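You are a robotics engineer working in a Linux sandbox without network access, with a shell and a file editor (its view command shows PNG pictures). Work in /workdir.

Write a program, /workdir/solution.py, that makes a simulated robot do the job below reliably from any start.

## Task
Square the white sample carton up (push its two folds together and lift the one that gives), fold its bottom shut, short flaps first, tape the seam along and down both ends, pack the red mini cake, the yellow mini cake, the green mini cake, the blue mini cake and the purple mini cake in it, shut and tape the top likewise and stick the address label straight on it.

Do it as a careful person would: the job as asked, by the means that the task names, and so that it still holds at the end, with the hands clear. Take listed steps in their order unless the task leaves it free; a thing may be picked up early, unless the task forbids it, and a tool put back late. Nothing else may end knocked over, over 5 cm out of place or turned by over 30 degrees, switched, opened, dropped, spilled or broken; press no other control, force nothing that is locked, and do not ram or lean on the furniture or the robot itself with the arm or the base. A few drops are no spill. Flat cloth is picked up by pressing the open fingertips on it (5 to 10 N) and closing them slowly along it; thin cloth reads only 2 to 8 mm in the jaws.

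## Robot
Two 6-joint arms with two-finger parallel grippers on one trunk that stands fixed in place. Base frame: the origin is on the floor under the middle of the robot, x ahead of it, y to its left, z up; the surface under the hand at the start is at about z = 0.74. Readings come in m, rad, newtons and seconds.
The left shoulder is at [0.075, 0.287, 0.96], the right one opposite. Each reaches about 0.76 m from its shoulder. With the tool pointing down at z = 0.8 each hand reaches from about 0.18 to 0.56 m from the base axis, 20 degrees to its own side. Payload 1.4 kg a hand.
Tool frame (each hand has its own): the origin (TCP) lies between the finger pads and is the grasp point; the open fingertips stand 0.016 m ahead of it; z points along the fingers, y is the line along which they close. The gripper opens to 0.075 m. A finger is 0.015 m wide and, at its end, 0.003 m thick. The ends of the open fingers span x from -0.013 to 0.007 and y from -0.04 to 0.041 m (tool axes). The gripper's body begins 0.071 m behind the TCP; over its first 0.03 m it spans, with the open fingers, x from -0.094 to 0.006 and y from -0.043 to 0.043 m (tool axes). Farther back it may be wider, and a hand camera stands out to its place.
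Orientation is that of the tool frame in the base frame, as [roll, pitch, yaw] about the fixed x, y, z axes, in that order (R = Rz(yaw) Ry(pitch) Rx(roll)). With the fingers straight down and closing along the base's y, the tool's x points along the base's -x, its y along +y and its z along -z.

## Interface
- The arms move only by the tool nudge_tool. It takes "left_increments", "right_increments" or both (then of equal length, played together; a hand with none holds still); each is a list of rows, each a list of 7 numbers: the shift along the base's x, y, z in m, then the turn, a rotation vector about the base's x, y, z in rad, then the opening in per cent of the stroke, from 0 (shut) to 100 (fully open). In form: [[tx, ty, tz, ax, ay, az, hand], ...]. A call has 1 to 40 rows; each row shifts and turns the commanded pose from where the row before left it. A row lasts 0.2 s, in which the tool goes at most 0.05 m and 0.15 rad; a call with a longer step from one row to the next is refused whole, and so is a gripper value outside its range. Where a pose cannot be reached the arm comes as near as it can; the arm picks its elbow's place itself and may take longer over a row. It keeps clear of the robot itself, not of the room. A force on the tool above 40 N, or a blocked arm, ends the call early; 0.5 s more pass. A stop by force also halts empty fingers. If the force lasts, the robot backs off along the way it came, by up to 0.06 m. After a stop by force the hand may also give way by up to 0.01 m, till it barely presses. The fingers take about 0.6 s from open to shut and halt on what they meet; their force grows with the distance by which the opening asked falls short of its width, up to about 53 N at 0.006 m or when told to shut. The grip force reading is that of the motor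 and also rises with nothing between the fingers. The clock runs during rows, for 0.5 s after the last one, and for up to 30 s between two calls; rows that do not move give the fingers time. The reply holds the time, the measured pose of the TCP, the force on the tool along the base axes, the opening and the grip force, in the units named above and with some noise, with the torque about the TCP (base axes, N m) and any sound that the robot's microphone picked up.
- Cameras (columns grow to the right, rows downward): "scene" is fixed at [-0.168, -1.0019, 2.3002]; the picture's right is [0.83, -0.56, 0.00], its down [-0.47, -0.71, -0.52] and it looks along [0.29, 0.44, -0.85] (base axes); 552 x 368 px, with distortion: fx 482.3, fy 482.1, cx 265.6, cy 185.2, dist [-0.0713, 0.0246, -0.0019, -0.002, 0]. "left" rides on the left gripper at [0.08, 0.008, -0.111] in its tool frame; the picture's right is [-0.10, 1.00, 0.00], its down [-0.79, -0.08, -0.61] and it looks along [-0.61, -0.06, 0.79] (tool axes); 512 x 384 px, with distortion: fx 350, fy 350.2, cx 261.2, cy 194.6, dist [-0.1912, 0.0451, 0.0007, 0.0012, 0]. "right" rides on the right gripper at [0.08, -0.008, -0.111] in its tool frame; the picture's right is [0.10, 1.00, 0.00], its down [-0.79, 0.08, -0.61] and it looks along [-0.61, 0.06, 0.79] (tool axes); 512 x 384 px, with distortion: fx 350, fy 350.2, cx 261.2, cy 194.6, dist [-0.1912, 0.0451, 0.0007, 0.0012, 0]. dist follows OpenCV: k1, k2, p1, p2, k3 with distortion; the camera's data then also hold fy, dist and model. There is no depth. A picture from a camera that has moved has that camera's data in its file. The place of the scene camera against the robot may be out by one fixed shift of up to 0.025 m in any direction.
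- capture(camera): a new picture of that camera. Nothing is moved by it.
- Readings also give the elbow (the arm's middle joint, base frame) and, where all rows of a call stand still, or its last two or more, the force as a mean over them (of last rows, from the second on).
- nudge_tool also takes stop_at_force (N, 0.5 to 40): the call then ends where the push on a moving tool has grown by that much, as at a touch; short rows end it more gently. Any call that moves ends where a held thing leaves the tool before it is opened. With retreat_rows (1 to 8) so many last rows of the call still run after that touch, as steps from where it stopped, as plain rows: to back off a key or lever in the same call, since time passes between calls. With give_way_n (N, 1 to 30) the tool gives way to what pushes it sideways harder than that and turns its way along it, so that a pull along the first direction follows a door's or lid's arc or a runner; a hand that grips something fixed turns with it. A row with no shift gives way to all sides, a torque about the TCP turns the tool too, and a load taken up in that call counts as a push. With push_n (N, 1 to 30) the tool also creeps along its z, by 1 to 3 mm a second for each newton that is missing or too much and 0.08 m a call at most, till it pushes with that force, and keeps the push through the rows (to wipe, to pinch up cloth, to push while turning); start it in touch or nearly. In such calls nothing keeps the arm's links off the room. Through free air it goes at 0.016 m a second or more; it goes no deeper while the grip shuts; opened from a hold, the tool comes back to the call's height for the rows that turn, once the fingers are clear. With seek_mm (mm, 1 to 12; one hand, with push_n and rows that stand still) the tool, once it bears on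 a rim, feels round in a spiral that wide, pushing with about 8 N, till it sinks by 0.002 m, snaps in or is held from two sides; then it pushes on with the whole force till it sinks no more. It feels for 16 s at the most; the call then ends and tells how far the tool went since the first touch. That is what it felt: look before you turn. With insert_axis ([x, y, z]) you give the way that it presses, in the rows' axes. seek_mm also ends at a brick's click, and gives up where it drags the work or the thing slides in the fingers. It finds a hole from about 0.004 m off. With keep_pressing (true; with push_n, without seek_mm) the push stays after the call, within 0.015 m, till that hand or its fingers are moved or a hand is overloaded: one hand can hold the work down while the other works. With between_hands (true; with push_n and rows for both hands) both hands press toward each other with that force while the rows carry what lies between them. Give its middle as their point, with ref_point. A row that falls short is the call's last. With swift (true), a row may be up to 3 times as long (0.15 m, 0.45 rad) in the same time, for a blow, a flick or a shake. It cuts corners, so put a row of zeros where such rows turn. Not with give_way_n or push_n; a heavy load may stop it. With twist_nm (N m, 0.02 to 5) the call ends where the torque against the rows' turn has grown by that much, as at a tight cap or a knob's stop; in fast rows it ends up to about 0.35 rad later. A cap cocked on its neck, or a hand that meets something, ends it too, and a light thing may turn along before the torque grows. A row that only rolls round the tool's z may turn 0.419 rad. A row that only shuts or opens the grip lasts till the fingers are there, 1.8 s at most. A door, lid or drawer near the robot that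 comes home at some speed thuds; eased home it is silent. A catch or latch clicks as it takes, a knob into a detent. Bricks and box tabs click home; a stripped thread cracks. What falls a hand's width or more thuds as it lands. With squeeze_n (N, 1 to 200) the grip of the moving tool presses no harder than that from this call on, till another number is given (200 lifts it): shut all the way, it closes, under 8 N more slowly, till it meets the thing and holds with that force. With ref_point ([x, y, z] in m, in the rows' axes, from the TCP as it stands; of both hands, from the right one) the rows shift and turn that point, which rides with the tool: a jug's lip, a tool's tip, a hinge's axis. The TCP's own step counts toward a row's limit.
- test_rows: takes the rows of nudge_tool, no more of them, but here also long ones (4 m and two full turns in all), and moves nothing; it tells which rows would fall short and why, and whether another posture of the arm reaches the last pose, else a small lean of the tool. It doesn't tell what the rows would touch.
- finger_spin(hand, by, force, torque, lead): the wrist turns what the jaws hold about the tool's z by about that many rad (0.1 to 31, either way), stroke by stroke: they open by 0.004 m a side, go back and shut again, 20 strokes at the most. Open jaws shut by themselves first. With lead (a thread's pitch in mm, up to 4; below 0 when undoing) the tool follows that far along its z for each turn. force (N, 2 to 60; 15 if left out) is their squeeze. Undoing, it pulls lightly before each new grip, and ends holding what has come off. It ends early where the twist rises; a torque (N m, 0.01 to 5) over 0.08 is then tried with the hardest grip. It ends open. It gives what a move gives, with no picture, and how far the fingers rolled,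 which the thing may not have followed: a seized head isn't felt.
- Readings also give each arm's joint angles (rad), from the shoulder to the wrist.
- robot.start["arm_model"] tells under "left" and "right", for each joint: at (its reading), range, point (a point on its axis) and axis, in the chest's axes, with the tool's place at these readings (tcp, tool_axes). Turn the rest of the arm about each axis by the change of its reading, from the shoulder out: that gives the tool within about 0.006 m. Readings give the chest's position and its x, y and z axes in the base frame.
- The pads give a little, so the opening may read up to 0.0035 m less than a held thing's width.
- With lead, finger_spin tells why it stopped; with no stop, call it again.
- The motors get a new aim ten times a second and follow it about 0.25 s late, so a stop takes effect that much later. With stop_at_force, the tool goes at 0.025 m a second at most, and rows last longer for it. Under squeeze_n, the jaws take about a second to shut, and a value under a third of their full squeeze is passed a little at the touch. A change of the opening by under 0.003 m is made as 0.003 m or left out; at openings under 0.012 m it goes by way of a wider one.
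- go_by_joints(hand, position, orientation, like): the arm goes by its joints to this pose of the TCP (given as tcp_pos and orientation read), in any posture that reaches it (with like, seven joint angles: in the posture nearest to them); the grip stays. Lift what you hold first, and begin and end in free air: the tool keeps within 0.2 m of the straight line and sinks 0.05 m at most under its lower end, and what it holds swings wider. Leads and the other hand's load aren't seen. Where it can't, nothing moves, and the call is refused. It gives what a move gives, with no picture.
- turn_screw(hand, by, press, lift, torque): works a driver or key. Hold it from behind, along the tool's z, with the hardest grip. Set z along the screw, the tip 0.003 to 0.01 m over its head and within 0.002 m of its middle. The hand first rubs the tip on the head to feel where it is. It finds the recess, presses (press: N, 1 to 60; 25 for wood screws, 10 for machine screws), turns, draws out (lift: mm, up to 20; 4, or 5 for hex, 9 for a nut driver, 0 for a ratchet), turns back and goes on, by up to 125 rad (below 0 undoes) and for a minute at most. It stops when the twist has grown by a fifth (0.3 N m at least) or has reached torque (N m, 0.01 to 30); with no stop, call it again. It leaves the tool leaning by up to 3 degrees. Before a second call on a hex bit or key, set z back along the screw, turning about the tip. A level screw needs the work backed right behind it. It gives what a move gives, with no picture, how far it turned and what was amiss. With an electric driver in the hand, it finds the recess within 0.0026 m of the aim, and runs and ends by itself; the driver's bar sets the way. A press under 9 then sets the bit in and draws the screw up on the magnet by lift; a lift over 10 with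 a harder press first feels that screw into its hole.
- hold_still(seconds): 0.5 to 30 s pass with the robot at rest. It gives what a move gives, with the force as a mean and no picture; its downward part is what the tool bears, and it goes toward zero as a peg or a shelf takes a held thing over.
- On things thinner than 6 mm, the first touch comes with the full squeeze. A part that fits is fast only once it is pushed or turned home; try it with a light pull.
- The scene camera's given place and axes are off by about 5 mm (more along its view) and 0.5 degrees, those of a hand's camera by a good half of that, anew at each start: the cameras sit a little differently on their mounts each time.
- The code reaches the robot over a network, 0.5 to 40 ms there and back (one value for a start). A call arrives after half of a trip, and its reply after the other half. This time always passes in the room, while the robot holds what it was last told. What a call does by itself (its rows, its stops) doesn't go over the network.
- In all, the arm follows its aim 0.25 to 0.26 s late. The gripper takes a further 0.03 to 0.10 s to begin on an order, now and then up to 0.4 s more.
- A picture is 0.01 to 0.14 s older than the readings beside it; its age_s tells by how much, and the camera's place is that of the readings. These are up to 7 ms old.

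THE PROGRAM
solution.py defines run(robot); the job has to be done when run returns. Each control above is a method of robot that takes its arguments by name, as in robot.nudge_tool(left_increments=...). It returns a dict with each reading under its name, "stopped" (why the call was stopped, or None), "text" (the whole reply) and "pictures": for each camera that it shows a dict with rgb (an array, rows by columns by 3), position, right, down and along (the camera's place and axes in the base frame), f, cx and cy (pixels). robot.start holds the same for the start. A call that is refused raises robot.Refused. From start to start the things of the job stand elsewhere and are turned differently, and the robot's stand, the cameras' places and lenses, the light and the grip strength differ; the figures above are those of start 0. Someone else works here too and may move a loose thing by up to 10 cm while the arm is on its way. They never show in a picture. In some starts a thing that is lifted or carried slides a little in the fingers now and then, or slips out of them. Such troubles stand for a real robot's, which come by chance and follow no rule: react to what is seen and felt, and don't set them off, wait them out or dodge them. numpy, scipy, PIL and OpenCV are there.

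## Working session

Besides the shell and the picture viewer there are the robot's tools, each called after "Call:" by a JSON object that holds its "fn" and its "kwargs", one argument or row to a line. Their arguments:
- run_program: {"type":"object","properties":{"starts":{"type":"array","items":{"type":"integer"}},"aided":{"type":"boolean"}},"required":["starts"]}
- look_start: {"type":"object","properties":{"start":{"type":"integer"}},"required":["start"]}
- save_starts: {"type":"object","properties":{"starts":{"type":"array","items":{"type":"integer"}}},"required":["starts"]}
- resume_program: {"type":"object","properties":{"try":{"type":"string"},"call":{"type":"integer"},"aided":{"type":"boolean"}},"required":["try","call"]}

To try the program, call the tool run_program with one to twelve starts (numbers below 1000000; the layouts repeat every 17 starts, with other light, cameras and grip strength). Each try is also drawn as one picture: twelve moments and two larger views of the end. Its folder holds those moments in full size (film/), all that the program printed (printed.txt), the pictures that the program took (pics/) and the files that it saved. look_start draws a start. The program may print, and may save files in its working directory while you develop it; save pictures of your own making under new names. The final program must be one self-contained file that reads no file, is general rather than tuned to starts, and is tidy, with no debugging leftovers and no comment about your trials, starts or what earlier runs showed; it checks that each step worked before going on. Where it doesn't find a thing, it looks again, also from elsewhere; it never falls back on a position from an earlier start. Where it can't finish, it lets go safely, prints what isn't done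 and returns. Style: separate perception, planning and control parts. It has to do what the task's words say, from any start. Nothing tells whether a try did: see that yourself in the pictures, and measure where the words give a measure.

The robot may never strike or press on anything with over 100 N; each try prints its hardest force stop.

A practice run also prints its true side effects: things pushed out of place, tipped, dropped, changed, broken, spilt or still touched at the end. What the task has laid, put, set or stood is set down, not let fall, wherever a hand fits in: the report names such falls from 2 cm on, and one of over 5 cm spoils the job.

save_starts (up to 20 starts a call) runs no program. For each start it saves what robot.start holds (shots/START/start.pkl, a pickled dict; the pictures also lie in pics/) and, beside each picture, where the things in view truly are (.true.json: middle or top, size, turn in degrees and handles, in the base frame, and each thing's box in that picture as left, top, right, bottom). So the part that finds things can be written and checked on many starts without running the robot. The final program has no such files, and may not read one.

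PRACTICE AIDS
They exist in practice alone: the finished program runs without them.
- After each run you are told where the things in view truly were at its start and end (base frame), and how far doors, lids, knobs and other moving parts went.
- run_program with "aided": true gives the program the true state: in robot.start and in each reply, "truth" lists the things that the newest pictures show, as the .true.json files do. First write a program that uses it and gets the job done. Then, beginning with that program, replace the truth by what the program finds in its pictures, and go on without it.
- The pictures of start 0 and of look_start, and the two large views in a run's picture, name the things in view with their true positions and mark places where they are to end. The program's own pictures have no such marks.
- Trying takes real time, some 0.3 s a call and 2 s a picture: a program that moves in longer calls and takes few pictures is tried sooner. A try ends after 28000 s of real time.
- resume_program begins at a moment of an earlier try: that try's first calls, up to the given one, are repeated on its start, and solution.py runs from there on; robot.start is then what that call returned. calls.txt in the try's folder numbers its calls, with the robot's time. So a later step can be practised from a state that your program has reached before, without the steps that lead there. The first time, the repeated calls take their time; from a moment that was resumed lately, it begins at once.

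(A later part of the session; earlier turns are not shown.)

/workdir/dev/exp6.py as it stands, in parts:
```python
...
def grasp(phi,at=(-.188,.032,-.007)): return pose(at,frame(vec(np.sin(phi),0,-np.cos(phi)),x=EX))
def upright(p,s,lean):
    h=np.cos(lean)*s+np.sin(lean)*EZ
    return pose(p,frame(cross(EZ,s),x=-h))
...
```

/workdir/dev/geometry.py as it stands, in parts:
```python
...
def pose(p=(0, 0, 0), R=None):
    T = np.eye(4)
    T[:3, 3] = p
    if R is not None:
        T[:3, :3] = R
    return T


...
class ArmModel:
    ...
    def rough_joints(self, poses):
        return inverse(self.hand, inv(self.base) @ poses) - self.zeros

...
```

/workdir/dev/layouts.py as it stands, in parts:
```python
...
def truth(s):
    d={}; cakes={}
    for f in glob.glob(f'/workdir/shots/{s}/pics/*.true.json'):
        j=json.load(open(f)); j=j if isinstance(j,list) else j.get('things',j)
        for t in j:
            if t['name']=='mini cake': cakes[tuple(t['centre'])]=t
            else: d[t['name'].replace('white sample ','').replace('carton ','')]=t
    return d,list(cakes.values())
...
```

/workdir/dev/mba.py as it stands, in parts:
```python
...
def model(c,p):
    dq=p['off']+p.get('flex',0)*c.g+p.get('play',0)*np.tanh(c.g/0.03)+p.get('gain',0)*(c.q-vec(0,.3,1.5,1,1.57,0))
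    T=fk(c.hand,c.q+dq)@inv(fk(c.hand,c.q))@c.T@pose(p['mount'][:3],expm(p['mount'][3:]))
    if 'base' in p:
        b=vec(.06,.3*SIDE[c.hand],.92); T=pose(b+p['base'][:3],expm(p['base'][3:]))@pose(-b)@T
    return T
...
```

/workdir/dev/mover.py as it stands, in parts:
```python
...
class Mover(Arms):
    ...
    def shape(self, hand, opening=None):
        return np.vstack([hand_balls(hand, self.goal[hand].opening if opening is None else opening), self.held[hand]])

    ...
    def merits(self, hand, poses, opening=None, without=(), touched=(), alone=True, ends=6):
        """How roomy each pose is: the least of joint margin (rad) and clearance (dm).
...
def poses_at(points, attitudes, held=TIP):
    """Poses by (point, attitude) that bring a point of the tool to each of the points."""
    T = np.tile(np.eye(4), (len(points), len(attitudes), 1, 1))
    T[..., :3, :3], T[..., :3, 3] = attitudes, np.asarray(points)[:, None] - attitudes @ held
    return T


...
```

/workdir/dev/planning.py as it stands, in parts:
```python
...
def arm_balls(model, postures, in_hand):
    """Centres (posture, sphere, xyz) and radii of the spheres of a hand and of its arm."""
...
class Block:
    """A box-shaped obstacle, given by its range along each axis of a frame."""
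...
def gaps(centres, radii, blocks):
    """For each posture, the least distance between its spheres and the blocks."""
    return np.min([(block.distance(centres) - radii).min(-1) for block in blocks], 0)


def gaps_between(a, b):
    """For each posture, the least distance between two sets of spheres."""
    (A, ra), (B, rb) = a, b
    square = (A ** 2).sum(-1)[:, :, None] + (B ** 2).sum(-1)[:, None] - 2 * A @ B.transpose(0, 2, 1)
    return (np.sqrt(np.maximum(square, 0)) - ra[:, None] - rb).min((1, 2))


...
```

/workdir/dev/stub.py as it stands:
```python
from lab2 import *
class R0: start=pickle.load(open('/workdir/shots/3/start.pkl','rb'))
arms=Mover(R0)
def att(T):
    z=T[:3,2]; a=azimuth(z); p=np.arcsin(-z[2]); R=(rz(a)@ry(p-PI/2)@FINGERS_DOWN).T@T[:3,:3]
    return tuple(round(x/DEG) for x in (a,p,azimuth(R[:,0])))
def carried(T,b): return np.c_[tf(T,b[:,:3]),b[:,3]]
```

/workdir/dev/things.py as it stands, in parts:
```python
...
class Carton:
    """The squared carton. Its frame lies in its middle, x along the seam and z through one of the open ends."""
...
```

```bash
cd /workdir/dev; cat exp4.py exp5.py exp14.py exp15.py exp16.py exp17.py exp18.py exp19.py
```

```text
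from lab import *
def run(robot):
    r,arms,_=restore(robot,'6_3','survey')
    c=r.truth['carton']; u=heading(c['yaw']*DEG); v=cross(EZ,u); o=vec(*c['centre'][:2],TABLE_Z)
    P=lambda a,b,z: o+a*u+b*v+z*EZ
    def hand(h,tilt,at,x):
        z=-EZ*np.cos(tilt)+SIDE[h]*u*np.sin(tilt)
        return placed(frame(z,x=x),TIP,at)
    L=lambda a,z,t: hand('left',t*DEG,P(a,0,z),-v)
    R=lambda a,z,t: hand('right',t*DEG,P(a,0,z),-v)
    arms.swing({'left':[arms.model['left'].joints_for(L(-.135,.07,30))],'right':[arms.model['right'].joints_for(R(.305,.07,10))]},opening={'left':0,'right':0})
    def show(tag):
        log(tag,r.state(),*[((tip(f(h))-o)@np.c_[u,v,EZ]*1000).round(1) for h in SIDE for f in (arms.where,)],[round(np.arcsin(arms.where(h)[:3,2]@u)/DEG) for h in SIDE],arms.pushing('left').round(1),arms.pushing('right').round(1))
    tl=32
    arms.follow({'left':[Step(L(-.130,0,tl),-2*EZ)],'right':[Step(R(.303,0,25),-2*EZ)]}); arms.look('scene'); show('down')
    arms.look('left')
    for tr,z in ((25,.005),(25,.007),(25,.009),(25,.011),(5,.009),(5,.011),(5,0)):
      try:
        arms.go('right',R(.303,z,tr)); arms.settle({'right':R(.298,z,tr)},.0007,4); A=arms.aimed('right'); show(('at',tr,z))
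        for F in (3,12,25):
            arms.follow({'left':[Step(L(-.125,0,tl),F*u-2*EZ)],'right':[Step(shifted(A,.008*-u),-F*u)]},speed=.03); show((tl,tr,F))
        for dz in (.007,.02):
            arms.follow({'right':[Step(shifted(A,.008*-u+dz*EZ),-F*u)]},speed=.03); show(('lift',dz))
        arms.look('right')
        if r.now.get('left wall',{}).get('now',0)>4 or r.now.get('right wall',{}).get('now',0)>4: break
        arms.follow({'right':[Step(shifted(A,.008*-u),-F*u)]})
        arms.follow({'left':[Step(L(-.125,0,tl),-2*EZ)],'right':[A]})
      except Failure as e: log(e)
    save('up',arms)
from lab import *
def run(robot):
    r,arms,_=restore(robot,'12_3','up')
    u=heading(-90*DEG); v=cross(EZ,u); o=vec(.374,-.226,TABLE_Z)
    P=lambda a,b,z: o+a*u+b*v+z*EZ
    def hand(h,tilt,at,x):
        z=-EZ*np.cos(tilt)+SIDE[h]*u*np.sin(tilt)
        return placed(frame(z,x=x),TIP,at)
    L=lambda a,z,t: hand('left',t*DEG,P(a,0,z),-v)
    R=lambda a,z,t: hand('right',t*DEG,P(a,0,z),-v)
    def show(tag):
        log(tag,r.state(),*[((tip(f(h))-o)@np.c_[u,v,EZ]*1000).round(1) for h in SIDE for f in (arms.where,)],arms.pushing('right').round(1))
    arms.look('scene'); show('start')
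    def arc(th,F,tilt=15):
        t=th*DEG; arms.go('right',Step(R(.123+.172*np.cos(t),.003+.172*np.sin(t),tilt),F*unit(-EZ-.15*u)),speed=.05); show((th,F))
    arc(112,8,25)
    arms.go('left',L(-.15,.03,32),L(-.22,.12,32),L(-.35,.15,32))
    arms.look('scene')
    for top,hold in ((128,.5),(128,20),(145,.5)):
        for th in np.arange(116,top+1,4): arc(th,6)
        arc(top,6); arms.rest(hold); show('held')
        for th in np.arange(top-4,101,-4): arc(th,2)
        arc(104,6)
    save('over',arms)
    for th in (100,95,90,85,80,75,70,65,60): arc(th,0,25)
    arms.go('right',shifted(arms.aimed('right'),.03*EZ)); arms.rest(1); show('free'); arms.rest(20); show('20s')
    arms.look('scene')
    save('free',arms)
from lab2 import *
KEY=(1,1,1)
def stand_up(arms,r,c,place,yawe,foot,h='right'):
    u=unit(c.T[:3,0]*vec(1,1,0))*np.sign(-c.T[1,0]); yaw=azimuth(u)
    lying=lambda yaw: np.c_[heading(yaw),EZ,-heading(yaw+PI/2)]
    corner=vec(0,-.0885,-foot); apex=np.arctan2(foot+.05,.175)
    p0=vec(*c.T[:2,3],.8285)+lying(yaw)@corner; p1=vec(*place,.74)-heading(yawe+PI/2)*.0885
    th=np.r_[np.linspace(0,apex,5),np.linspace(apex,PI/2,5)[1:]]; t=np.minimum(1,th/apex)
    B=[placed(lying(yaw+(yawe-yaw)*k)@rx(-a),corner,p0+(p1-p0)*k) for a,k in zip(th,t)]
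    es=np.arange(0,125,5)*DEG; manners=[(s,p,f) for s in (-.04,0,.04) for p in range(-45,46,15) for f in (1,-1)]
    G=np.array([pose((CARD/2,s,.065),frame(vec(0,np.sin(p*DEG),-np.cos(p*DEG)),y=f*EX)) for s,p,f in manners]); M=[]
    for b,a in zip(B,th):
        c=Carton(b); F=np.array([c.flap(KEY,a-e) for e in es])
        lead=np.interp(a,[0,apex,PI/2],[0,18*DEG,-25*DEG]); ok=(es-a>=lead-1e-6)&(es-a<=(30 if a==0 else 45)*DEG+1e-6)
        m=np.full((len(G),len(es)),-1.); m[:,ok]=arms.merits(h,F[None,ok]@G[:,None],.02,('carton',),c.blocks((KEY,))); M.append(m)
    k,idx,m=roomiest(np.array(M),6); log(m,manners[k],es[idx]/DEG)
    P=[Carton(b).flap(KEY,a-es[i])@G[k] for b,a,i in zip(B,th,idx)]
    def show(tag):
        arms.look('scene'); c=true_carton(r); log(tag,cstate(r),'theta %.0f'%(np.arcsin(abs(c.T[2,2]))/DEG),'tcp',(tf(inv(c.flap((-1,1,-1))),arms.where(h)[:3,3])*1000).round(),arms.width(h),arms.pushing(h).round(1))
    at=pose((Carton(B[0]).flap(KEY,0)@G[k])[:3,3],P[0][:3,:3])
    arms.travel(h,at@pose((0,0,-.065)),.05); arms.go(h,at,speed=.06); arms.settle({h:at}); show('at')
    arms.go(h,Step(moved(at,.5*difference(at,P[0])),opening=.02),Step(P[0],opening=0),rest=3,speed=.05); show('shut')
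    for j in range(1,len(P)):
        arms.go(h,shifted(P[j],-.004*EZ*(j>=4)),speed=.06); show((j,round(th[j]/DEG),B[j][:3,3]))
    keep('down',arms)
    arms.grip(h,.05); show('open'); arms.go(h,P[-1]@pose((0,0,-.06)),speed=.06); show('free')
def run(robot):
    r,arms,_=mover(robot,'20_3','square'); arms.look('scene')
    c=arms.things['carton']=true_carton(r); log(cstate(r))
    stand_up(arms,r,c,(.40,-.26),-PI/2,.132)
    arms.things['carton']=upended(true_carton(r))
    keep('stood',arms)
from lab2 import *
def fold_plan(arms,c,axis,angles,inside=False,rho=.055):
    sides={'left':-1,'right':1} if axis==0 else {'left':1,'right':-1}
    pt=lambda h,a,up=0: tf(c.flap((1,axis,sides[h]),a*DEG),(-.003 if inside else CARD+.003,0,rho))+up*EZ
    mine=[(1,axis,s) for s in (1,-1)]; poses={};merits={}
    for h in SIDE:
        P=poses[h]=poses_at([pt(h,a) for a in angles],ATTITUDES)
        n=[c.flap((1,axis,sides[h]),a*DEG)[:3,0]*(1 if inside else -1) for a in (0,angles[-1])]
        facing=np.minimum(ATTITUDES[:,:,2]@n[0]+.4,ATTITUDES[:,:,2]@n[1]+.2)
        merits[h]=np.minimum(arms.merits(h,P,0,('carton',),c.blocks(mine)).min(0),facing)
    k,m=best_pair(arms,poses,merits,{h:0 for h in SIDE}); log('fold',m,[(merits[h][k[h]],ATTITUDES[k[h]][:,2],ATTITUDES[k[h]][:,0]) for h in SIDE])
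    return lambda h,a,up=0: placed(ATTITUDES[k[h]],TIP,pt(h,a,up))
def run(robot):
    r,arms,_=mover(robot,'29_3','stood'); arms.look('scene')
    c=arms.things['carton']=upended(true_carton(r)); log(cstate(r))
    def show(tag,look=False):
        if look: arms.look('scene')
        log(tag,cstate(r),[arms.pushing(h).round(1) for h in SIDE])
    def sweep(S,a,b,speed=.06): return arms.follow({h:[S(h,x) for x in np.linspace(a,b,5)] for h in SIDE},speed=speed)
    S=fold_plan(arms,c,1,(25,0,-40),True,.065)
    for h in ('right','left'): arms.travel(h,S(h,28,.04),0)
    sweep(S,28,10); show('in',1)
    for a in (-5,-20,-35): sweep(S,a+15,a); show(a)
    sweep(S,-35,10); arms.follow({h:[S(h,10,.04)] for h in SIDE}); show('spread',1)
    c=arms.things['carton']=upended(true_carton(r)); keep('spread',arms)
    S=fold_plan(arms,c,0,(-20,30,70,130))
    for h in ('right','left'): arms.travel(h,S(h,-30),0)
    show('near',1)
    now=-15
    for top in (45,90,125):
        for a in np.arange(max(0,top-45),top+1,15):
            sweep(S,now,a); now=a; show(a)
            if arms.pushing('left')@arms.pushing('left')>100: return
        show('top',1)
        now=max(-15,top-80); sweep(S,top,now,.08); show('back')
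        arms.rest(3); show('3s',1); keep('short%d'%top,arms)
from exp15 import *
def fold(arms,r,c,axis,S,angles,F=4):
    sides={'left':-1,'right':1} if axis==0 else {'left':1,'right':-1}
    R=lambda h,a: c.flap((1,axis,sides[h]),a*DEG)[:3,:3]
    f={h:vec(-F,0,0) for h in SIDE}
    for a,b in zip(angles,angles[1:]):
        arms.follow({h:[Step(S(h,x),R(h,x)@f[h]) for x in np.linspace(a,b,4)[1:]] for h in SIDE},speed=.07)
        loc={h:tf(inv(c.hinge(1,axis,sides[h])),tip(arms.where(h))) for h in SIDE}
        for h in SIDE:
            f[h]=np.clip(R(h,b).T@arms.pushing(h),(-16,-2,-3),(0,2,3))
        log(b,cstate(r),[(round(np.arctan2(-p[0],p[2])/DEG),round(1000*np.hypot(p[0],p[2])),round(1000*p[1])) for p in loc.values()],[x.round(1) for x in f.values()])
def run(robot):
    r,arms,_=mover(robot,'31_3','spread'); arms.look('scene')
    c=arms.things['carton']=upended(true_carton(r)); log(cstate(r))
    def show(tag,look=False):
        if look: arms.look('scene')
        log(tag,cstate(r),[arms.pushing(h).round(1) for h in SIDE])
    def sweep(S,a,b,speed=.06): return arms.follow({h:[S(h,x) for x in np.linspace(a,b,5)] for h in SIDE},speed=speed)
    S=fold_plan(arms,c,0,(-20,30,70,130),rho=.06)
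    for h in ('right','left'): arms.travel(h,S(h,-30),0)
    sweep(S,-30,-5)
    fold(arms,r,c,0,S,(-5,15,35,55,75,90,105,105)); show('top',1)
    sweep(S,105,40); show('back',1)
    fold(arms,r,c,0,S,(40,80,105,120,130,130)); show('top',1)
    sweep(S,130,50); show('back',1); arms.rest(10); show('10s'); keep('short',arms)
from exp16 import *
def hold_pose(arms,c,x,z,hand='left',opening=STROKE,pitches=range(0,50,5)):
    """open fingers astride the seam"""
    up=c.T[:3,2]; u=c.T[:3,0]; v=c.T[:3,1]
    A=np.array([expm(u*b*DEG)@frame(-up*np.cos(p*DEG)+u*np.sin(p*DEG),y=f*v) for p in pitches for f in (1,-1) for b in (0,)])
    P=poses_at([c.at(x,0,HEIGHT/2+CARD+k) for k in z],A)
    m=arms.merits(hand,P,opening,('carton',)).min(0); log('hold',m.reshape(-1,2).T)
    k=np.argmax(np.minimum(m,.3)+.001*np.arange(len(m)))
    return P[:,k]
def run(robot):
    r,arms,_=mover(robot,'32_3','short'); arms.look('scene')
    c=arms.things['carton']=upended(true_carton(r)); log(cstate(r))
    def show(tag,look=False):
        if look: arms.look('scene')
        log(tag,cstate(r),[arms.pushing(h).round(1) for h in SIDE])
    def sweep(S,a,b,speed=.06): return arms.follow({h:[S(h,x) for x in np.linspace(a,b,5)] for h in SIDE},speed=speed)
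    arms.follow({h:[shifted(arms.aimed(h),.03*EZ+.02*SIDE[h]*EY)] for h in SIDE})
    S=fold_plan(arms,c,1,(-15,30,70,110),rho=.06)
    for h in ('right','left'): arms.travel(h,S(h,-25),0)
    sweep(S,-25,-5); show('near',1)
    fold(arms,r,c,1,S,(-5,15,35,55,75,90,90)); show('top',1)
    sweep(S,90,35); show('back',1)
    fold(arms,r,c,1,S,(35,70,90,100,110,120,120)); show('top',1)
    sweep(S,120,40); show('back',1); 
    arms.follow({h:[shifted(arms.aimed(h),.03*EZ+.02*SIDE[h]*EY)] for h in SIDE})
    c=arms.things['carton']=upended(true_carton(r)); keep('long',arms)
    arms.travel('right',PARK['right'],.05)
    P=hold_pose(arms,c,-.06,(.07,0))
    arms.travel('left',P[0],STROKE); arms.go('left',Step(P[1],-6*EZ),speed=.04); show('held',1)
    keep('hold',arms)
from exp17 import *
def att(T):
    z=T[:3,2]; a=azimuth(z); p=np.arcsin(-z[2]); R=(rz(a)@ry(p-PI/2)@FINGERS_DOWN).T@T[:3,:3]
    return tuple(round(x/DEG) for x in (a,p,azimuth(R[:,0])))
def along(path,knots):
    def f(a):
        t=np.interp(a,knots,range(len(knots))); k=min(int(t),len(knots)-2)
        return moved(path[k],difference(path[k],path[k+1])*(t-k))
    return f
def fold_plan2(arms,c,axis,angles,rhos,sides=None):
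    sides=sides or ({'left':-1,'right':1} if axis==0 else {'left':1,'right':-1})
    pt=lambda h,a: tf(c.flap((1,axis,sides[h]),a*DEG),(CARD+.003,0,np.interp(a,angles,rhos)))
    poses={h:poses_at([pt(h,a) for a in angles],ATTITUDES) for h in SIDE}; merits={h:[] for h in SIDE}
    for k,a in enumerate(angles):
        b=Carton(c.T,{**c.flaps,(1,axis,1):a*DEG,(1,axis,-1):a*DEG}).blocks()
        for h in SIDE: merits[h].append(arms.merits(h,poses[h][k],0,('carton',),b,ends=2))
    P,m=smoothest_pair(arms,poses,merits,{h:0 for h in SIDE}); log('fold',m,[[att(T) for T in P[h]] for h in SIDE],[np.max(merits[h],1) for h in SIDE])
    f={h:along(P[h],angles) for h in SIDE}
    return lambda h,a,up=0: placed(f[h](a)[:3,:3],TIP,pt(h,a)+up*EZ)
def run(robot):
    r,arms,_=mover(robot,'32_3','short'); arms.look('scene')
    c=arms.things['carton']=upended(true_carton(r)); log(cstate(r))
    def show(tag,look=False):
        if look: arms.look('scene')
        log(tag,cstate(r),[arms.pushing(h).round(1) for h in SIDE])
    def sweep(S,a,b,speed=.06): return arms.follow({h:[S(h,x) for x in np.linspace(a,b,9)] for h in SIDE},speed=speed)
    S=fold_plan2(arms,c,0,(50,90,120,145,165),(.06,.06,.055,.05,.05))
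    arms.follow({h:[S(h,50)] for h in SIDE})
    fold(arms,r,c,0,S,(50,90,120,135,150,160,170,170),F=2); show('top',1)
    sweep(S,170,50); show('back',1)
    c=arms.things['carton']=upended(true_carton(r)); keep('over',arms)
    if min(c.flaps[1,0,1],c.flaps[1,0,-1])<80*DEG: return
    arms.follow({h:[shifted(arms.aimed(h),.03*EZ+.02*SIDE[h]*EY)] for h in SIDE})
    S=fold_plan2(arms,c,1,(-25,0,30,60,90,120),[.06]*6)
    for h in ('right','left'): arms.travel(h,S(h,-25),0)
    sweep(S,-25,-5); show('near',1)
    fold(arms,r,c,1,S,(-5,10,25,40)); show('40',1)
    if min(c.flaps[1,1,1] for c in [upended(true_carton(r))])<15*DEG: return
    fold(arms,r,c,1,S,(40,55,75,90,90)); show('top',1)
    sweep(S,90,35); show('back',1)
    fold(arms,r,c,1,S,(35,70,90,100,110,120,120)); show('top',1)
    sweep(S,120,40); show('back',1); 
    arms.follow({h:[shifted(arms.aimed(h),.03*EZ+.02*SIDE[h]*EY)] for h in SIDE})
    c=arms.things['carton']=upended(true_carton(r)); keep('long',arms)
from exp18 import *
def roll_plan(arms,c,hand,key,angles):
    end=SIDE[hand]*key[2]
    manners=[(p,rho,f) for p in range(-10,55,5) for rho in (.035,.045,.055,.065) for f in (1,-1)]
    G=np.array([pose((0,end*(LENGTH/2-.02),rho),frame(vec(0,-end*np.cos(p*DEG),-np.sin(p*DEG)),y=f*EX)) for p,rho,f in manners])
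    M=[]
    for a in angles:
        b=Carton(c.T,{**c.flaps,key:a*DEG})
        M.append(arms.merits(hand,b.flap(key)@G,.004,('carton',),b.blocks((key,)),alone=False,ends=2))
    M.append(arms.merits(hand,c.flap(key)@G@pose((0,0,-.06)),.04,('carton',),c.blocks((key,)),alone=False))
    k=np.argmax(np.min(M,0)+.001*np.sum(M,0)); log('roll',manners[k],np.array(M)[:,k])
    return lambda a: c.flap(key,a*DEG)@G[k]
def run(robot):
    r,arms,_=mover(robot,'34_3','over'); arms.look('scene')
    def see(tag,look=True):
        if look: arms.look('scene')
        log(tag,cstate(r),[arms.pushing(h).round(1) for h in SIDE],arms.width('left'))
        arms.things['carton']=upended(true_carton(r)); return arms.things['carton']
    c=see('start')
    arms.follow({h:[shifted(arms.aimed(h),.03*EZ+.02*SIDE[h]*EY)] for h in SIDE})
    arms.travel('right',PARK['right'],.05)
    for side in (-1,1):
        key=(1,1,side); a0=c.flaps[key]/DEG; P=roll_plan(arms,c,'left',key,(a0,25,50,75))
        arms.travel('left',P(a0)@pose((0,0,-.06)),.04); arms.go('left',P(a0),speed=.06); arms.settle({'left':P(a0)}); see('at')
        arms.go('left',Step(P(a0),opening=.015),Step(P(a0),opening=0),rest=3); see('shut',0)
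        for a,b in ((a0,25),(25,50),(50,70),(70,80),(80,42)):
            arms.go('left',*[Step(P(x),-2*EZ) for x in np.linspace(a,b,4)[1:]]); see(b,b==80)
        arms.go('left',Step(P(42),opening=.02),P(42)@pose((0,0,-.06))); c=see('free')
    keep('long',arms)
    P=hold_pose(arms,c,-.06,(.08,0),pitches=range(20,70,5))
    arms.travel('left',P[0],STROKE); arms.go('left',Step(P[1],-9*EZ),speed=.04); see('held')
    keep('hold',arms)
```

View /workdir/start0/pics/000_scene.png

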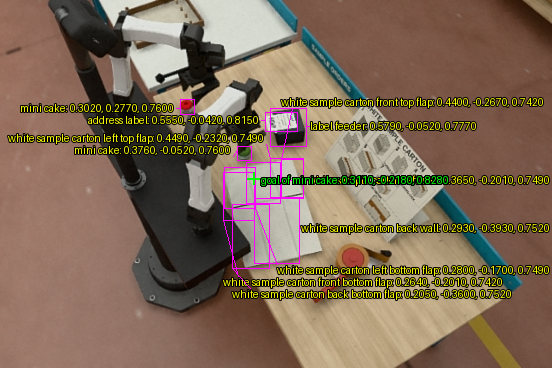

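```bash
cd /workdir/dev; cat > hold2.py <<'EOF'
from stub import *
from exp6 import grasp,upright
import sys
from multiprocessing import Pool
X,Z=LENGTH/2+CARD/2,HEIGHT/2+CARD/2; W=X+ROLLER; T=Z+ROLLER
def job(a):
    phi,zc,x,y,yaw=a
    H=grasp(phi*DEG); arms.held['right']=carried(inv(H),GUN_BALLS)
    c=Carton(pose((x,y,zc),rz(yaw*DEG))); s=-c.T[:3,0]
    G=lambda x,z,e: upright(c.at(x,0,z),s,e*DEG)@H
    m=arms.model['right']
    def mer(P):
        q=m.rough_joints(np.array(P)); B=arm_balls(m,q,arms.shape('right',.02))
        M=np.minimum(q-JOINT_LOW,JOINT_HIGH-q); M[:,2]=np.minimum(M[:,2],.6*(q[:,2]-ELBOW_STRAIGHT-.2))
        M=np.c_[M,10*gaps(*B,TRUNK)]
        k,j=np.unravel_index(M.argmin(),M.shape)
        return M.min(),'%s'%('123456T'[j]),B
    m0=max([mer([G(W,Z-.05,e),G(W,T,e)])[:2]+(e,) for e in (115,125,135)])
    m1,w1,B=mer([G(.03,T,90),G(-.05,T,70),G(-.11,T,45),G(-W,Z,38),G(-W,Z-.066,38),G(-W,Z-.066,55)])
    if min(m0[0],m1)<0: return '%5.2f%s %5.2f%s   -- '%(m0[0],m0[1],m1,w1)
    pts=[c.at(a,b,Z+.002) for a in (-.1,-.06,-.02) for b in (.068,)]
    A=ATTITUDES[ATTITUDES[:,2,2]<-.45]; L=poses_at(pts,A).reshape(-1,4,4)
    ml=arms.merits('left',L,0,touched=[Block(c.T,(-X,X),(-.088,.088),(-Z,Z))],ends=2); ok=np.flatnonzero(ml>.05)
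    if not len(ok): return '%5.2f%s %5.2f%s   no '%(m0[0],m0[1],m1,w1)
    S=arm_balls(arms.model['left'],arms.model['left'].rough_joints(L[ok]),arms.shape('left',0))
    g=np.array([gaps_between(S,(B[0][k:k+1],B[1])) for k in range(6)])
    a=np.minimum(ml[ok],10*g.min(0))
    return '%5.2f%s %5.2f%s %5.2f'%(m0[0],m0[1],m1,w1,a.max())
if __name__=='__main__':
  yaws=(-75,-68,-61,-54)
  with Pool(8) as p:
    for phi in map(int,sys.argv[1:]):
      for zc in (.8765,.7925):
        XY=((.38,-.26),(.38,-.18),(.42,-.3),(.42,-.24),(.42,-.18),(.46,-.3),(.46,-.24),(.46,-.18))
        res=p.map(job,[(phi,zc,x,y,yaw) for x,y in XY for yaw in yaws])
        for k,(x,y) in enumerate(XY): print(phi,zc,x,'%.2f'%y,' | '.join(res[4*k:4*k+4]))
EOF
nproc; time OMP_NUM_THREADS=1 python hold2.py 25 10
```

```text
2
25 0.8765 0.38 -0.26  0.475  0.30T  0.01 |  0.413  0.11T  0.18 |  0.213 -0.11T   --  | -0.383 -0.38T   -- 
25 0.8765 0.38 -0.18  0.595  0.17T -0.26 |  0.545  0.01T  0.08 |  0.495 -0.15T   --  |  0.363 -0.38T   -- 
25 0.8765 0.42 -0.30  0.333  0.415 -0.10 |  0.043  0.455  0.15 | -0.463  0.29T   --  | -0.633  0.14T   -- 
25 0.8765 0.42 -0.24  0.543  0.365 -0.19 |  0.393  0.34T  0.09 |  0.163  0.20T  0.22 | -0.413  0.02T   -- 
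25 0.8765 0.42 -0.18  0.645  0.325 -0.28 |  0.563  0.23T -0.01 |  0.413  0.10T  0.22 |  0.183 -0.04T   -- 
25 0.8765 0.46 -0.30  0.213  0.495 -0.31 | -0.393  0.555   --  | -0.563  0.623   --  | -0.823  0.463   -- 
25 0.8765 0.46 -0.24  0.453  0.435 -0.26 |  0.253  0.495 -0.06 | -0.373  0.46T   --  | -0.533  0.36T   -- 
25 0.8765 0.46 -0.18  0.593  0.385 -0.35 |  0.443  0.445 -0.09 |  0.243  0.34T  0.15 | -0.373  0.23T   -- 
25 0.7925 0.38 -0.26  0.475  0.24T  0.12 |  0.445  0.07T  0.22 |  0.415 -0.11T   --  |  0.313 -0.38T   -- 
25 0.7925 0.38 -0.18  0.595  0.18T -0.23 |  0.545  0.01T  0.10 |  0.495 -0.15T   --  |  0.455 -0.38T   -- 
25 0.7925 0.42 -0.30  0.475  0.415 -0.03 |  0.413  0.40T  0.18 |  0.163  0.22T  0.22 | -0.423  0.10T   -- 
25 0.7925 0.42 -0.24  0.545  0.365 -0.09 |  0.495  0.34T  0.18 |  0.455  0.19T  0.25 |  0.243  0.02T  0.25
25 0.7925 0.42 -0.18  0.645  0.325 -0.22 |  0.585  0.24T  0.04 |  0.525  0.10T  0.25 |  0.473 -0.04T   -- 
25 0.7925 0.46 -0.30  0.483  0.495 -0.23 |  0.273  0.555  0.13 | -0.363  0.423   --  | -0.543  0.273   -- 
25 0.7925 0.46 -0.24  0.595  0.435 -0.15 |  0.503  0.495  0.13 |  0.313  0.46T  0.22 | -0.343  0.36T   -- 
25 0.7925 0.46 -0.18  0.685  0.385 -0.25 |  0.615  0.445 -0.07 |  0.503  0.33T  0.22 |  0.303  0.23T  0.25
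10 0.8765 0.38 -0.26  0.415  0.27T  0.01 |  0.355  0.10T  0.18 |  0.295 -0.17T   --  |  0.245 -0.21T   -- 
10 0.8765 0.38 -0.18  0.585  0.13T -0.03 |  0.515 -0.02T   --  |  0.445 -0.17T   --  |  0.385 -0.39T   -- 
10 0.8765 0.42 -0.30  0.415  0.555 -0.10 |  0.355  0.453  0.15 |  0.285  0.313  0.19 |  0.235  0.193  0.22
10 0.8765 0.42 -0.24  0.525  0.47T -0.19 |  0.455  0.35T  0.09 |  0.385  0.23T  0.22 |  0.315  0.03T  0.25
10 0.8765 0.42 -0.18  0.655  0.35T -0.15 |  0.575  0.23T  0.08 |  0.495  0.11T  0.22 |  0.425  0.01T  0.25
10 0.8765 0.46 -0.30  0.475  0.643 -0.28 |  0.405  0.523  0.04 |  0.303  0.363  0.17 | -0.333  0.223   -- 
10 0.8765 0.46 -0.24  0.585  0.585 -0.26 |  0.505  0.60T -0.06 |  0.425  0.52T  0.17 |  0.333  0.403  0.22
10 0.8765 0.46 -0.18  0.705  0.515 -0.25 |  0.615  0.45T -0.09 |  0.535  0.37T  0.15 |  0.455  0.29T  0.23
10 0.7925 0.38 -0.26  0.415  0.27T  0.17 |  0.355  0.10T  0.22 |  0.295 -0.17T   --  |  0.245 -0.21T   -- 
10 0.7925 0.38 -0.18  0.585  0.14T  0.15 |  0.515 -0.02T   --  |  0.445 -0.17T   --  |  0.385 -0.39T   -- 
10 0.7925 0.42 -0.30  0.415  0.374 -0.03 |  0.355  0.243  0.18 |  0.285  0.113  0.22 |  0.235 -0.013   -- 
10 0.7925 0.42 -0.24  0.525  0.41T  0.05 |  0.455  0.35T  0.18 |  0.385  0.23T  0.25 |  0.315  0.03T  0.25
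10 0.7925 0.42 -0.18  0.655  0.35T  0.03 |  0.575  0.23T  0.18 |  0.495  0.11T  0.25 |  0.425  0.01T  0.27
10 0.7925 0.46 -0.30  0.475  0.384 -0.23 |  0.405  0.274  0.13 |  0.335  0.174  0.17 |  0.265  0.073  0.22
10 0.7925 0.46 -0.24  0.585  0.524 -0.10 |  0.505  0.404  0.13 |  0.425  0.304  0.22 |  0.355  0.194  0.23
10 0.7925 0.46 -0.18  0.705  0.515 -0.09 |  0.615  0.45T  0.13 |  0.535  0.37T  0.22 |  0.455  0.29T  0.25
real	0m4.471s
user	0m6.015s
sys	0m1.571s
```

```bash
cd /workdir/dev; cat layouts.py; ls /workdir/shots /workdir/shots/3; cat rec.py sl.sh mont.py crop.py
```

```text
from lab import *
import glob
def truth(s):
    d={}; cakes={}
    for f in glob.glob(f'/workdir/shots/{s}/pics/*.true.json'):
        j=json.load(open(f)); j=j if isinstance(j,list) else j.get('things',j)
        for t in j:
            if t['name']=='mini cake': cakes[tuple(t['centre'])]=t
            else: d[t['name'].replace('white sample ','').replace('carton ','')]=t
    return d,list(cakes.values())
if __name__=='__main__':
  ims=[]
  for s in range(17):
    st=pickle.load(open(f'/workdir/shots/{s}/start.pkl','rb')); v=View(st['pictures']['scene'])
    step=.004; g=plane_grid(pose((0,0,.745)),(0,1.0),(-.9,.5),step); im=v.sample(v.rgb,v.project(g)).copy()
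    px=lambda p:(int((p[1]+.9)/step),int(p[0]/step))
    d,ck=truth(s)
    for k in np.arange(0,1,.1): cv2.line(im,px((k,-.9)),px((k,-.87)),(0,0,0)); cv2.line(im,px((k,-.01)),px((k,.01)),(0,0,0))
    for n in ('label feeder','red tape gun','carton'):
        if n in d:
            t=d[n]; a=heading(t['yaw']*DEG); b=cross(EZ,a); c=vec(*t['centre']); L,W=t['size'][:2]
            if n=='carton': c=c+.085*a; L,W=.41,.27
            cv2.polylines(im,[np.array([px(c+i*L/2*a+j*W/2*b) for i,j in ((1,1),(1,-1),(-1,-1),(-1,1))])],1,(255,0,255))
    for t in ck: cv2.circle(im,px(t['centre']),7,(0,0,255))
    for y in (.3,-.3): cv2.circle(im,px((.06,y)),5,(0,255,0),-1)
    im=im[::-1,::-1,::-1].copy(); cv2.putText(im,str(s),(3,16),0,.6,(0,255,255),2); ims.append(im)
  ims+=[ims[0]*0]*3
  cv2.imwrite('../tmp/m.png',np.vstack([np.hstack(ims[i:i+5]) for i in range(0,20,5)]))
/workdir/shots:
0
1
10
11
12
13
14
15
16
2
3
4
5
6
7
8
9

/workdir/shots/3:
pics
start.pkl
import pickle, numpy as np, os
class Rec:
    """dev wrapper: records all calls"""
    def __init__(s,robot):
        s.r=robot; s.start=robot.start; s.Refused=robot.Refused; s.n=0
        s.f=open('rec.pkl','wb'); s.dump('start',{},robot.start)
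    def dump(s,name,kw,r):
        pickle.dump((s.n,name,kw,r),s.f); s.f.flush()
    def __getattr__(s,name):
        def f(**kw):
            s.n+=1
            r=getattr(s.r,name)(**kw); s.dump(name,kw,r); return r
        return f
def rundir(run):
    import glob
    run=str(run); a,_,b=run.partition('_')
    return sorted(glob.glob(f'/workdir/runs/{int(a):03d}_'+(f'start{b}' if b else '*')))[0]
def load(run):
    out=[]
    with open(rundir(run)+'/rec.pkl','rb') as f:
        while True:
            try: out.append(pickle.load(f))
            except (EOFError,pickle.UnpicklingError): break
    return out
#!/bin/bash
# short log
sed 's/array//g; s/np.float64//g; s/kw=[0-9.]* //; s/rw=[0-9.]* //; s/  */ /g; s/\[ /[/g; s/(\[/[/g; s/\])/]/g' /workdir/runs/$(printf %03d $1)_start${2:-*}/log.txt | cut -c1-${3:-190}
import sys,glob,cv2,numpy as np
# usage: mont.py run pattern cols scale [first last]
from rec import rundir; run=rundir(sys.argv[1])
fs=sorted(glob.glob(run+'/'+sys.argv[2]+'.png')); cols=int(sys.argv[3]); sc=float(sys.argv[4])
if len(sys.argv)>5: fs=fs[int(sys.argv[5]):(int(sys.argv[6]) if len(sys.argv)>6 else None)]
ims=[]
for f in fs:
    im=cv2.imread(f); im=cv2.resize(im,None,fx=sc,fy=sc,interpolation=cv2.INTER_AREA if sc<1 else cv2.INTER_CUBIC)
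    cv2.putText(im,f.split('/')[-1][:-4],(3,14),0,0.5,(0,255,255),1); ims.append(im)
H=max(i.shape[0] for i in ims);W=max(i.shape[1] for i in ims)
ims=[np.pad(i,((0,H-i.shape[0]),(0,W-i.shape[1]),(0,0))) for i in ims]
while len(ims)%cols: ims.append(np.zeros_like(ims[0]))
cv2.imwrite('/workdir/tmp/m.png',np.vstack([np.hstack(ims[i:i+cols]) for i in range(0,len(ims),cols)]))
print(len(fs))
import sys,glob,cv2,numpy as np
from rec import rundir
# crop.py run x0 y0 x1 y1 scale cols names...
run=rundir(sys.argv[1]); x0,y0,x1,y1=map(int,sys.argv[2:6]); sc=float(sys.argv[6]); cols=int(sys.argv[7]); ims=[]
for n in sys.argv[8:]:
    for f in sorted(glob.glob(run+'/pics/'+n+'*.png')):
        im=cv2.resize(cv2.imread(f)[y0:y1,x0:x1],None,fx=sc,fy=sc,interpolation=cv2.INTER_CUBIC); cv2.putText(im,f.split('/')[-1][:-4],(3,14),0,0.5,(0,255,255),1); ims.append(im)
while len(ims)%cols: ims.append(np.zeros_like(ims[0]))
cv2.imwrite('/workdir/tmp/m.png',np.vstack([np.hstack(ims[i:i+cols]) for i in range(0,len(ims),cols)]))
```

```bash
cd /workdir/dev; cat views.py
```

```text
from geometry import *


# =====================================================================================
# Perception: pictures and self-calibration
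# =====================================================================================
class View:
    """A picture together with the place of its camera."""

    def __init__(self, picture, hand=None, joints=None, model=None):
        self.rgb = picture["rgb"]
        self.K = np.array([[picture["f"], 0, picture["cx"]], [0, picture.get("fy", picture["f"]), picture["cy"]], [0, 0, 1]])
        self.dist = np.array(picture.get("dist", np.zeros(5)), float)
        self.hand, self.joints = hand, joints
        self.T = pose(picture["position"], frame(picture["along"], x=picture["right"]))
        if hand:
            self.in_tool = inv(forward(hand, joints)) @ self.T
            self.sag = model.sag(joints)
            self.T = self.pose_under(model)

    def pose_under(self, model):
        return model.true_pose(self.joints, self.sag) @ self.in_tool @ model.mount

    @property
    def eye(self):
        return self.T[:3, 3]

    def project(self, points):
        """Pixels of points; those behind or far beside the camera land outside the picture."""
        c = tf(inv(self.T), points)
        depth = np.maximum(c[..., 2], 1e-6)
        x, y = c[..., 0] / depth, c[..., 1] / depth
        r2 = x * x + y * y
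        k1, k2, p1, p2, _ = self.dist
        k = 1 + k1 * r2 + k2 * r2 * r2
        uv = np.stack([self.K[0, 0] * (x * k + 2 * p1 * x * y + p2 * (r2 + 2 * x * x)) + self.K[0, 2],
                       self.K[1, 1] * (y * k + p1 * (r2 + 2 * y * y) + 2 * p2 * x * y) + self.K[1, 2]], -1)
        return np.where((r2 > 2)[..., None], -1000.0, uv)

    def shows(self, uv, border=3):
        height, width = self.rgb.shape[:2]
        return (uv[..., 0] > border) & (uv[..., 0] < width - 1 - border) & (uv[..., 1] > border) & (uv[..., 1] < height - 1 - border)

    def directions(self, uv):
        """Undistorted image-plane coordinates of pixels."""
        return cv2.undistortPointsIter(np.asarray(uv, float).reshape(-1, 1, 2), self.K, self.dist, None, None,
                                       (3, 20, 1e-6)).reshape(-1, 2)

    def rays(self, uv):
        xy = self.directions(uv)
        return np.c_[xy, np.ones(len(xy))] @ self.T[:3, :3].T

    def at_height(self, uv, z):
        rays = self.rays(uv)
        return self.eye + rays * ((z - self.eye[2]) / rays[:, 2])[:, None]

    def sample(self, image, uv):
        """Image values at pixels given as an array of shape (rows, columns, 2)."""
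        uv = uv.astype(np.float32)
        return cv2.remap(image, uv[..., 0], uv[..., 1], cv2.INTER_LINEAR)

    def not_dark(self):
        """Pixels well clear of the black gripper and of the picture's border."""
        value = cv2.blur(self.rgb.max(2), (3, 3))
        mask = np.pad((value > 0.45 * np.percentile(value, 80))[1:-1, 1:-1], 1)
        return cv2.erode(mask.astype(np.uint8), np.ones((9, 9), np.uint8))


def plane_grid(T, x_range, y_range, step):
    """Points of a rectangle in the xy plane of pose T; rows run along x, columns along y."""
    X, Y = np.meshgrid(np.arange(*x_range, step), np.arange(*y_range, step), indexing="ij")
    return tf(T, np.stack([X, Y, 0 * X], -1))


def table_features(view):
    """Specks and grain of the table top, found in the picture as it would look from straight above."""
    grid = plane_grid(pose((0, 0, TABLE_Z + 0.005)), (0.15, 0.9), (-0.85, 0.45), 0.001)
    uv = view.project(grid)
    near = np.linalg.norm(grid - view.eye, axis=-1) < min(0.68, 2.1 * (view.eye[2] - TABLE_Z))
    weight = ((view.sample(view.not_dark().astype(np.float32), uv) > 0.99) & near).astype(np.float32)
    grey = view.sample(np.log(cv2.cvtColor(view.rgb, cv2.COLOR_RGB2GRAY).astype(np.float32) + 10), uv)

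    def smooth(sigma):
        return cv2.GaussianBlur(grey * weight, (0, 0), sigma) / (cv2.GaussianBlur(weight, (0, 0), sigma) + 1e-6)

    texture = (128 + 110 * np.tanh((smooth(1) - smooth(8)) * weight / 0.08)).astype(np.uint8)
    sift = cv2.SIFT_create(contrastThreshold=0.02, edgeThreshold=8)
    found = sift.detect(texture, cv2.erode(weight.astype(np.uint8), np.ones((9, 9), np.uint8)))
    spots = sorted({(round(k.pt[0], 2), round(k.pt[1], 2)) for k in found if k.size < 12})
    if len(spots) < 20:
        return None
    keys, descriptors = sift.compute(texture, [cv2.KeyPoint(x, y, 7, 0) for x, y in spots])
    points = grid[0, 0] + 0.001 * np.array([(k.pt[1], k.pt[0], 0) for k in keys])
    pixels = view.project(points)
    colour = view.sample(cv2.blur(view.rgb, (7, 7)).astype(np.float32), pixels[:, None])[:, 0] + 1
    return dict(points=points.astype(np.float32), xy=view.directions(pixels), descriptors=descriptors,
                warmth=np.log(colour[:, 0] / colour[:, 2]))


def match_features(a, b):
    """Index pairs of the features that two views share."""
    cost = (a["descriptors"] ** 2).sum(1)[:, None] + (b["descriptors"] ** 2).sum(1) - 2 * a["descriptors"] @ b["descriptors"].T
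    for k in (0, 1):
        cost[np.abs(a["points"][:, k, None] - b["points"][:, k]) > 0.08] = 1e9
    i, j = np.arange(len(cost)), cost.argmin(1)
    best, mutual = cost[i, j], cost.argmin(0)[j] == i
    cost[i, j] = 1e9
    keep = mutual & (best < 0.64 * cost.min(1)) & (best < 1e8)
    i, j = i[keep], j[keep]
    if len(i) >= 10:
        _, inliers = cv2.findHomography(a["points"][i, :2] * 1000, b["points"][j, :2] * 1000, cv2.RANSAC, 4.0)
        if inliers is not None and inliers.sum() >= 10:
            return i[inliers.ravel() > 0], j[inliers.ravel() > 0]
    return i[:0], j[:0]


def feature_tracks(views):
    """Observations (view, point, direction) of points seen more than once, their rough places, and which are wood."""
    features = {k: f for k, f in enumerate(map(table_features, views)) if f}
    offsets = dict(zip(features, np.cumsum([0] + [len(f["xy"]) for f in features.values()])))
    links = [np.stack([offsets[a] + i, offsets[b] + j]) for a in features for b in features if a < b
             for i, j in [match_features(features[a], features[b])]]
    links = np.concatenate(links, 1)
    seen_in = np.concatenate([np.full(len(f["xy"]), k) for k, f in features.items()])
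    xy, places, warmth = (np.concatenate([f[name] for f in features.values()]) for name in ("xy", "points", "warmth"))
    _, label = connected_components(coo_matrix((np.ones(links.shape[1]), links), shape=(len(xy),) * 2), directed=False)
    count, view_count = np.bincount(label), np.bincount(np.unique(label * 100 + seen_in) // 100)
    keep = (count[label] >= 2) & (view_count[label] == count[label])
    seen_in, xy, places, warmth = seen_in[keep], xy[keep], places[keep], warmth[keep]
    point = np.unique(label[keep], return_inverse=True)[1]
    wood = np.zeros(len(point))
    for hand in SIDE:
        own = np.array([v.hand == hand for v in views])[seen_in]
        if own.sum() < 200:
            raise Failure("the %s camera shows too little of the table" % hand)
        low, high = np.percentile(warmth[own], (3, 90))
        wood[own] = np.abs(warmth[own] - np.median(warmth[own & (warmth > (low + high) / 2)])) < 0.12
    count = np.bincount(point)
    places = np.stack([np.bincount(point, places[:, k]) / count for k in range(3)], 1)
    return seen_in, point, xy, places, np.bincount(point, wood) / count > 0.7


def skew(v):
    zero = 0 * v[:, 0]
    return np.array([[zero, -v[:, 2], v[:, 1]], [v[:, 2], zero, -v[:, 0]], [-v[:, 1], v[:, 0], zero]]).transpose(2, 0, 1)


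def summed(index, values, size):
    total = np.zeros(size + values.shape[1:])
    np.add.at(total, index, values)
    return total


def calibrate(views, tracks=None):
    """Bundle adjustment of both arms' errors from views of the table. Returns the models and the misfit (px)."""
    seen_in, point, xy, places, wood = tracks or feature_tracks(views)
    n, m = len(views), len(places)
    spread = np.tile(ArmModel.SPREAD, 2)
    slack = np.tile(np.r_[[0.0003] * 3, [0.0012] * 3], n)

    def models_of(errors):
        return {hand: ArmModel(hand, errors[18 * k:18 * k + 18]) for k, hand in enumerate(SIDE)}

    def cameras(errors):
        models = models_of(errors)
        return [v.pose_under(models[v.hand]) for v in views]

    def tool_offsets(errors):
        models = models_of(errors)
        return np.concatenate([models[v.hand].true_pose(v.joints, v.sag)[:3, 3] - forward(v.hand, v.joints)[:3, 3]
                               for v in views]) / 0.012

    errors, play = np.zeros(36), np.zeros(6 * n)
    for step in range(18):
        ideal, offsets = cameras(errors), tool_offsets(errors)
        if step % 6 == 0:
            nearby = [errors + e for e in np.eye(36) * 1e-5]
            by_error = np.array([np.concatenate([difference(A, B) for A, B in zip(ideal, cameras(e))]) for e in nearby]).T / 1e-5
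            by_all = np.c_[by_error, np.eye(6 * n)]
            by_offset = np.c_[np.array([tool_offsets(e) - offsets for e in nearby]).T / 1e-5, np.zeros((3 * n, 6 * n))]
        T = np.array([moved(A, d) for A, d in zip(ideal, play.reshape(n, 6))])[seen_in]
        ray = places[point] - T[:, :3, 3]
        local = np.einsum("nji,nj->ni", T[:, :3, :3], ray)
        residual = (local[:, :2] / local[:, 2:] - xy) * 350
        by_point = np.zeros((len(ray), 2, 3))
        by_point[:, 0, 0] = by_point[:, 1, 1] = 350 / local[:, 2]
        by_point[:, :, 2] = -350 * local[:, :2] / local[:, 2:] ** 2
        by_point = by_point @ T[:, :3, :3].transpose(0, 2, 1)
        J = np.concatenate([-by_point, by_point @ skew(ray), by_point, residual[:, :, None]], 2)
        misfit = np.linalg.norm(residual, axis=1)
        N = J.transpose(0, 2, 1) @ J / (0.8 ** 2 * (1 + (misfit / max(0.6, 20 * 0.6 ** step)) ** 2))[:, None, None]
        per_view, per_point = summed(seen_in, N[:, :6], (n,)), summed(point, N[:, 6:9], (m,))
        height = places[:, 2] - TABLE_Z
        flatness = np.where(wood, 1 / (0.001 ** 2 * (1 + (height / max(0.0015, 0.03 * 0.65 ** step)) ** 2)), 1 / 0.03 ** 2)
        per_point[:, 2, 8] += flatness
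        per_point[:, 2, 9] += flatness * height
        V = np.linalg.inv(per_point[:, :, 6:9] + 100 * np.eye(3))
        W = summed((seen_in, point), N[:, :6, 6:9], (n, m)).transpose(0, 2, 1, 3).reshape(6 * n, m, 3)
        Y = np.einsum("anj,njk->ank", W, V).reshape(6 * n, -1)
        A = -Y @ W.reshape(6 * n, -1).T
        for k in range(n):
            A[6 * k:6 * k + 6, 6 * k:6 * k + 6] += per_view[k, :, :6]
        gradient = per_view[:, :, 9].ravel() - Y @ per_point[:, :, 9].ravel()
        prior = 1 / np.r_[spread, slack] ** 2
        change = -np.linalg.solve(by_all.T @ A @ by_all + by_offset.T @ by_offset + np.diag(prior),
                                  by_all.T @ gradient + by_offset.T @ offsets + prior * np.r_[errors, play])
        errors, play = errors + change[:36], play + change[36:]
        places = places - np.einsum("njk,nk->nj", V, per_point[:, :, 9] + np.einsum("anj,a->nj", W, by_all @ change))
    models = models_of(errors)
    for view, d in zip(views, play.reshape(n, 6)):
        view.T = moved(view.pose_under(models[view.hand]), d)
    return models, float(np.median(misfit))
```

```bash
cd /workdir/dev; python layouts.py; python - <<'EOF'
from layouts import *
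for s in range(17):
    d,ck=truth(s)
    f=lambda n: '(%.2f,%.2f,%4d)'%(*d[n]['centre'][:2],d[n]['yaw']) if n in d else '--'
    print(s,'c',f('carton'),'g',f('red tape gun'),'f',f('label feeder'),' '.join('%.2f,%.2f'%tuple(c['centre'][:2]) for c in sorted(ck,key=lambda c:c['centre'][1])))
EOF
```

```text
0 c (0.35,-0.23,-110) g -- f (0.58,-0.05,-113) 0.38,-0.05 0.26,0.04 0.33,0.13 0.44,0.16 0.30,0.28
1 c -- g -- f -- 0.59,0.03 0.45,0.06 0.44,0.16 0.59,0.20 0.57,0.28
2 c (0.43,-0.16, -62) g -- f -- 0.30,0.04 0.39,0.06 0.49,0.07 0.36,0.21 0.45,0.26
3 c (0.37,-0.21, -88) g -- f -- 0.54,-0.09 0.42,-0.02 0.33,0.03 0.29,0.19 0.38,0.22
4 c (0.49,-0.23, -90) g -- f -- 0.53,-0.04 0.35,-0.01 0.58,0.19 0.44,0.24 0.35,0.26
5 c (0.55,-0.25,-110) g -- f -- 0.39,-0.09 0.52,-0.05 0.56,0.04 0.39,0.07 0.66,0.17
6 c (0.38,-0.14, -96) g (0.36,-0.56,   4) f (0.56,0.11, -96) 0.50,0.01 0.42,0.14 0.32,0.19 0.28,0.28 0.36,0.29
7 c -- g -- f -- 0.69,-0.14 0.53,0.01 0.45,0.11 0.41,0.20 0.51,0.27
8 c (0.40,-0.34,-112) g -- f -- 0.51,-0.15 0.34,-0.10 0.41,0.03 0.32,0.08 0.43,0.12
9 c (0.41,-0.23, -82) g -- f (0.59,0.14, -62) 0.36,-0.05 0.56,-0.01 0.39,0.04 0.36,0.15 0.46,0.24
10 c (0.43,-0.29, -46) g -- f -- 0.36,-0.08 0.26,0.01 0.43,0.06 0.47,0.16 0.27,0.20
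11 c (0.56,-0.27,-117) g -- f -- 0.38,-0.08 0.50,-0.05 0.54,0.04 0.54,0.13 0.45,0.17
12 c (0.45,-0.32, -95) g -- f -- 0.45,-0.15 0.36,-0.13 0.36,-0.04 0.44,0.05 0.52,0.06
13 c (0.47,-0.19, -48) g -- f -- 0.37,-0.02 0.53,0.06 0.35,0.11 0.43,0.14 0.33,0.25
14 c (0.50,-0.12, -71) g -- f -- 0.45,0.07 0.54,0.11 0.39,0.17 0.41,0.27 0.58,0.32
15 c (0.31,-0.20, -97) g -- f (0.49,0.17, -81) 0.25,-0.01 0.36,0.03 0.23,0.13 0.36,0.13 0.33,0.27
16 c (0.49,-0.29, -87) g -- f (0.61,0.04, -69) 0.51,-0.11 0.40,-0.11 0.39,0.02 0.46,0.11 0.48,0.24
```

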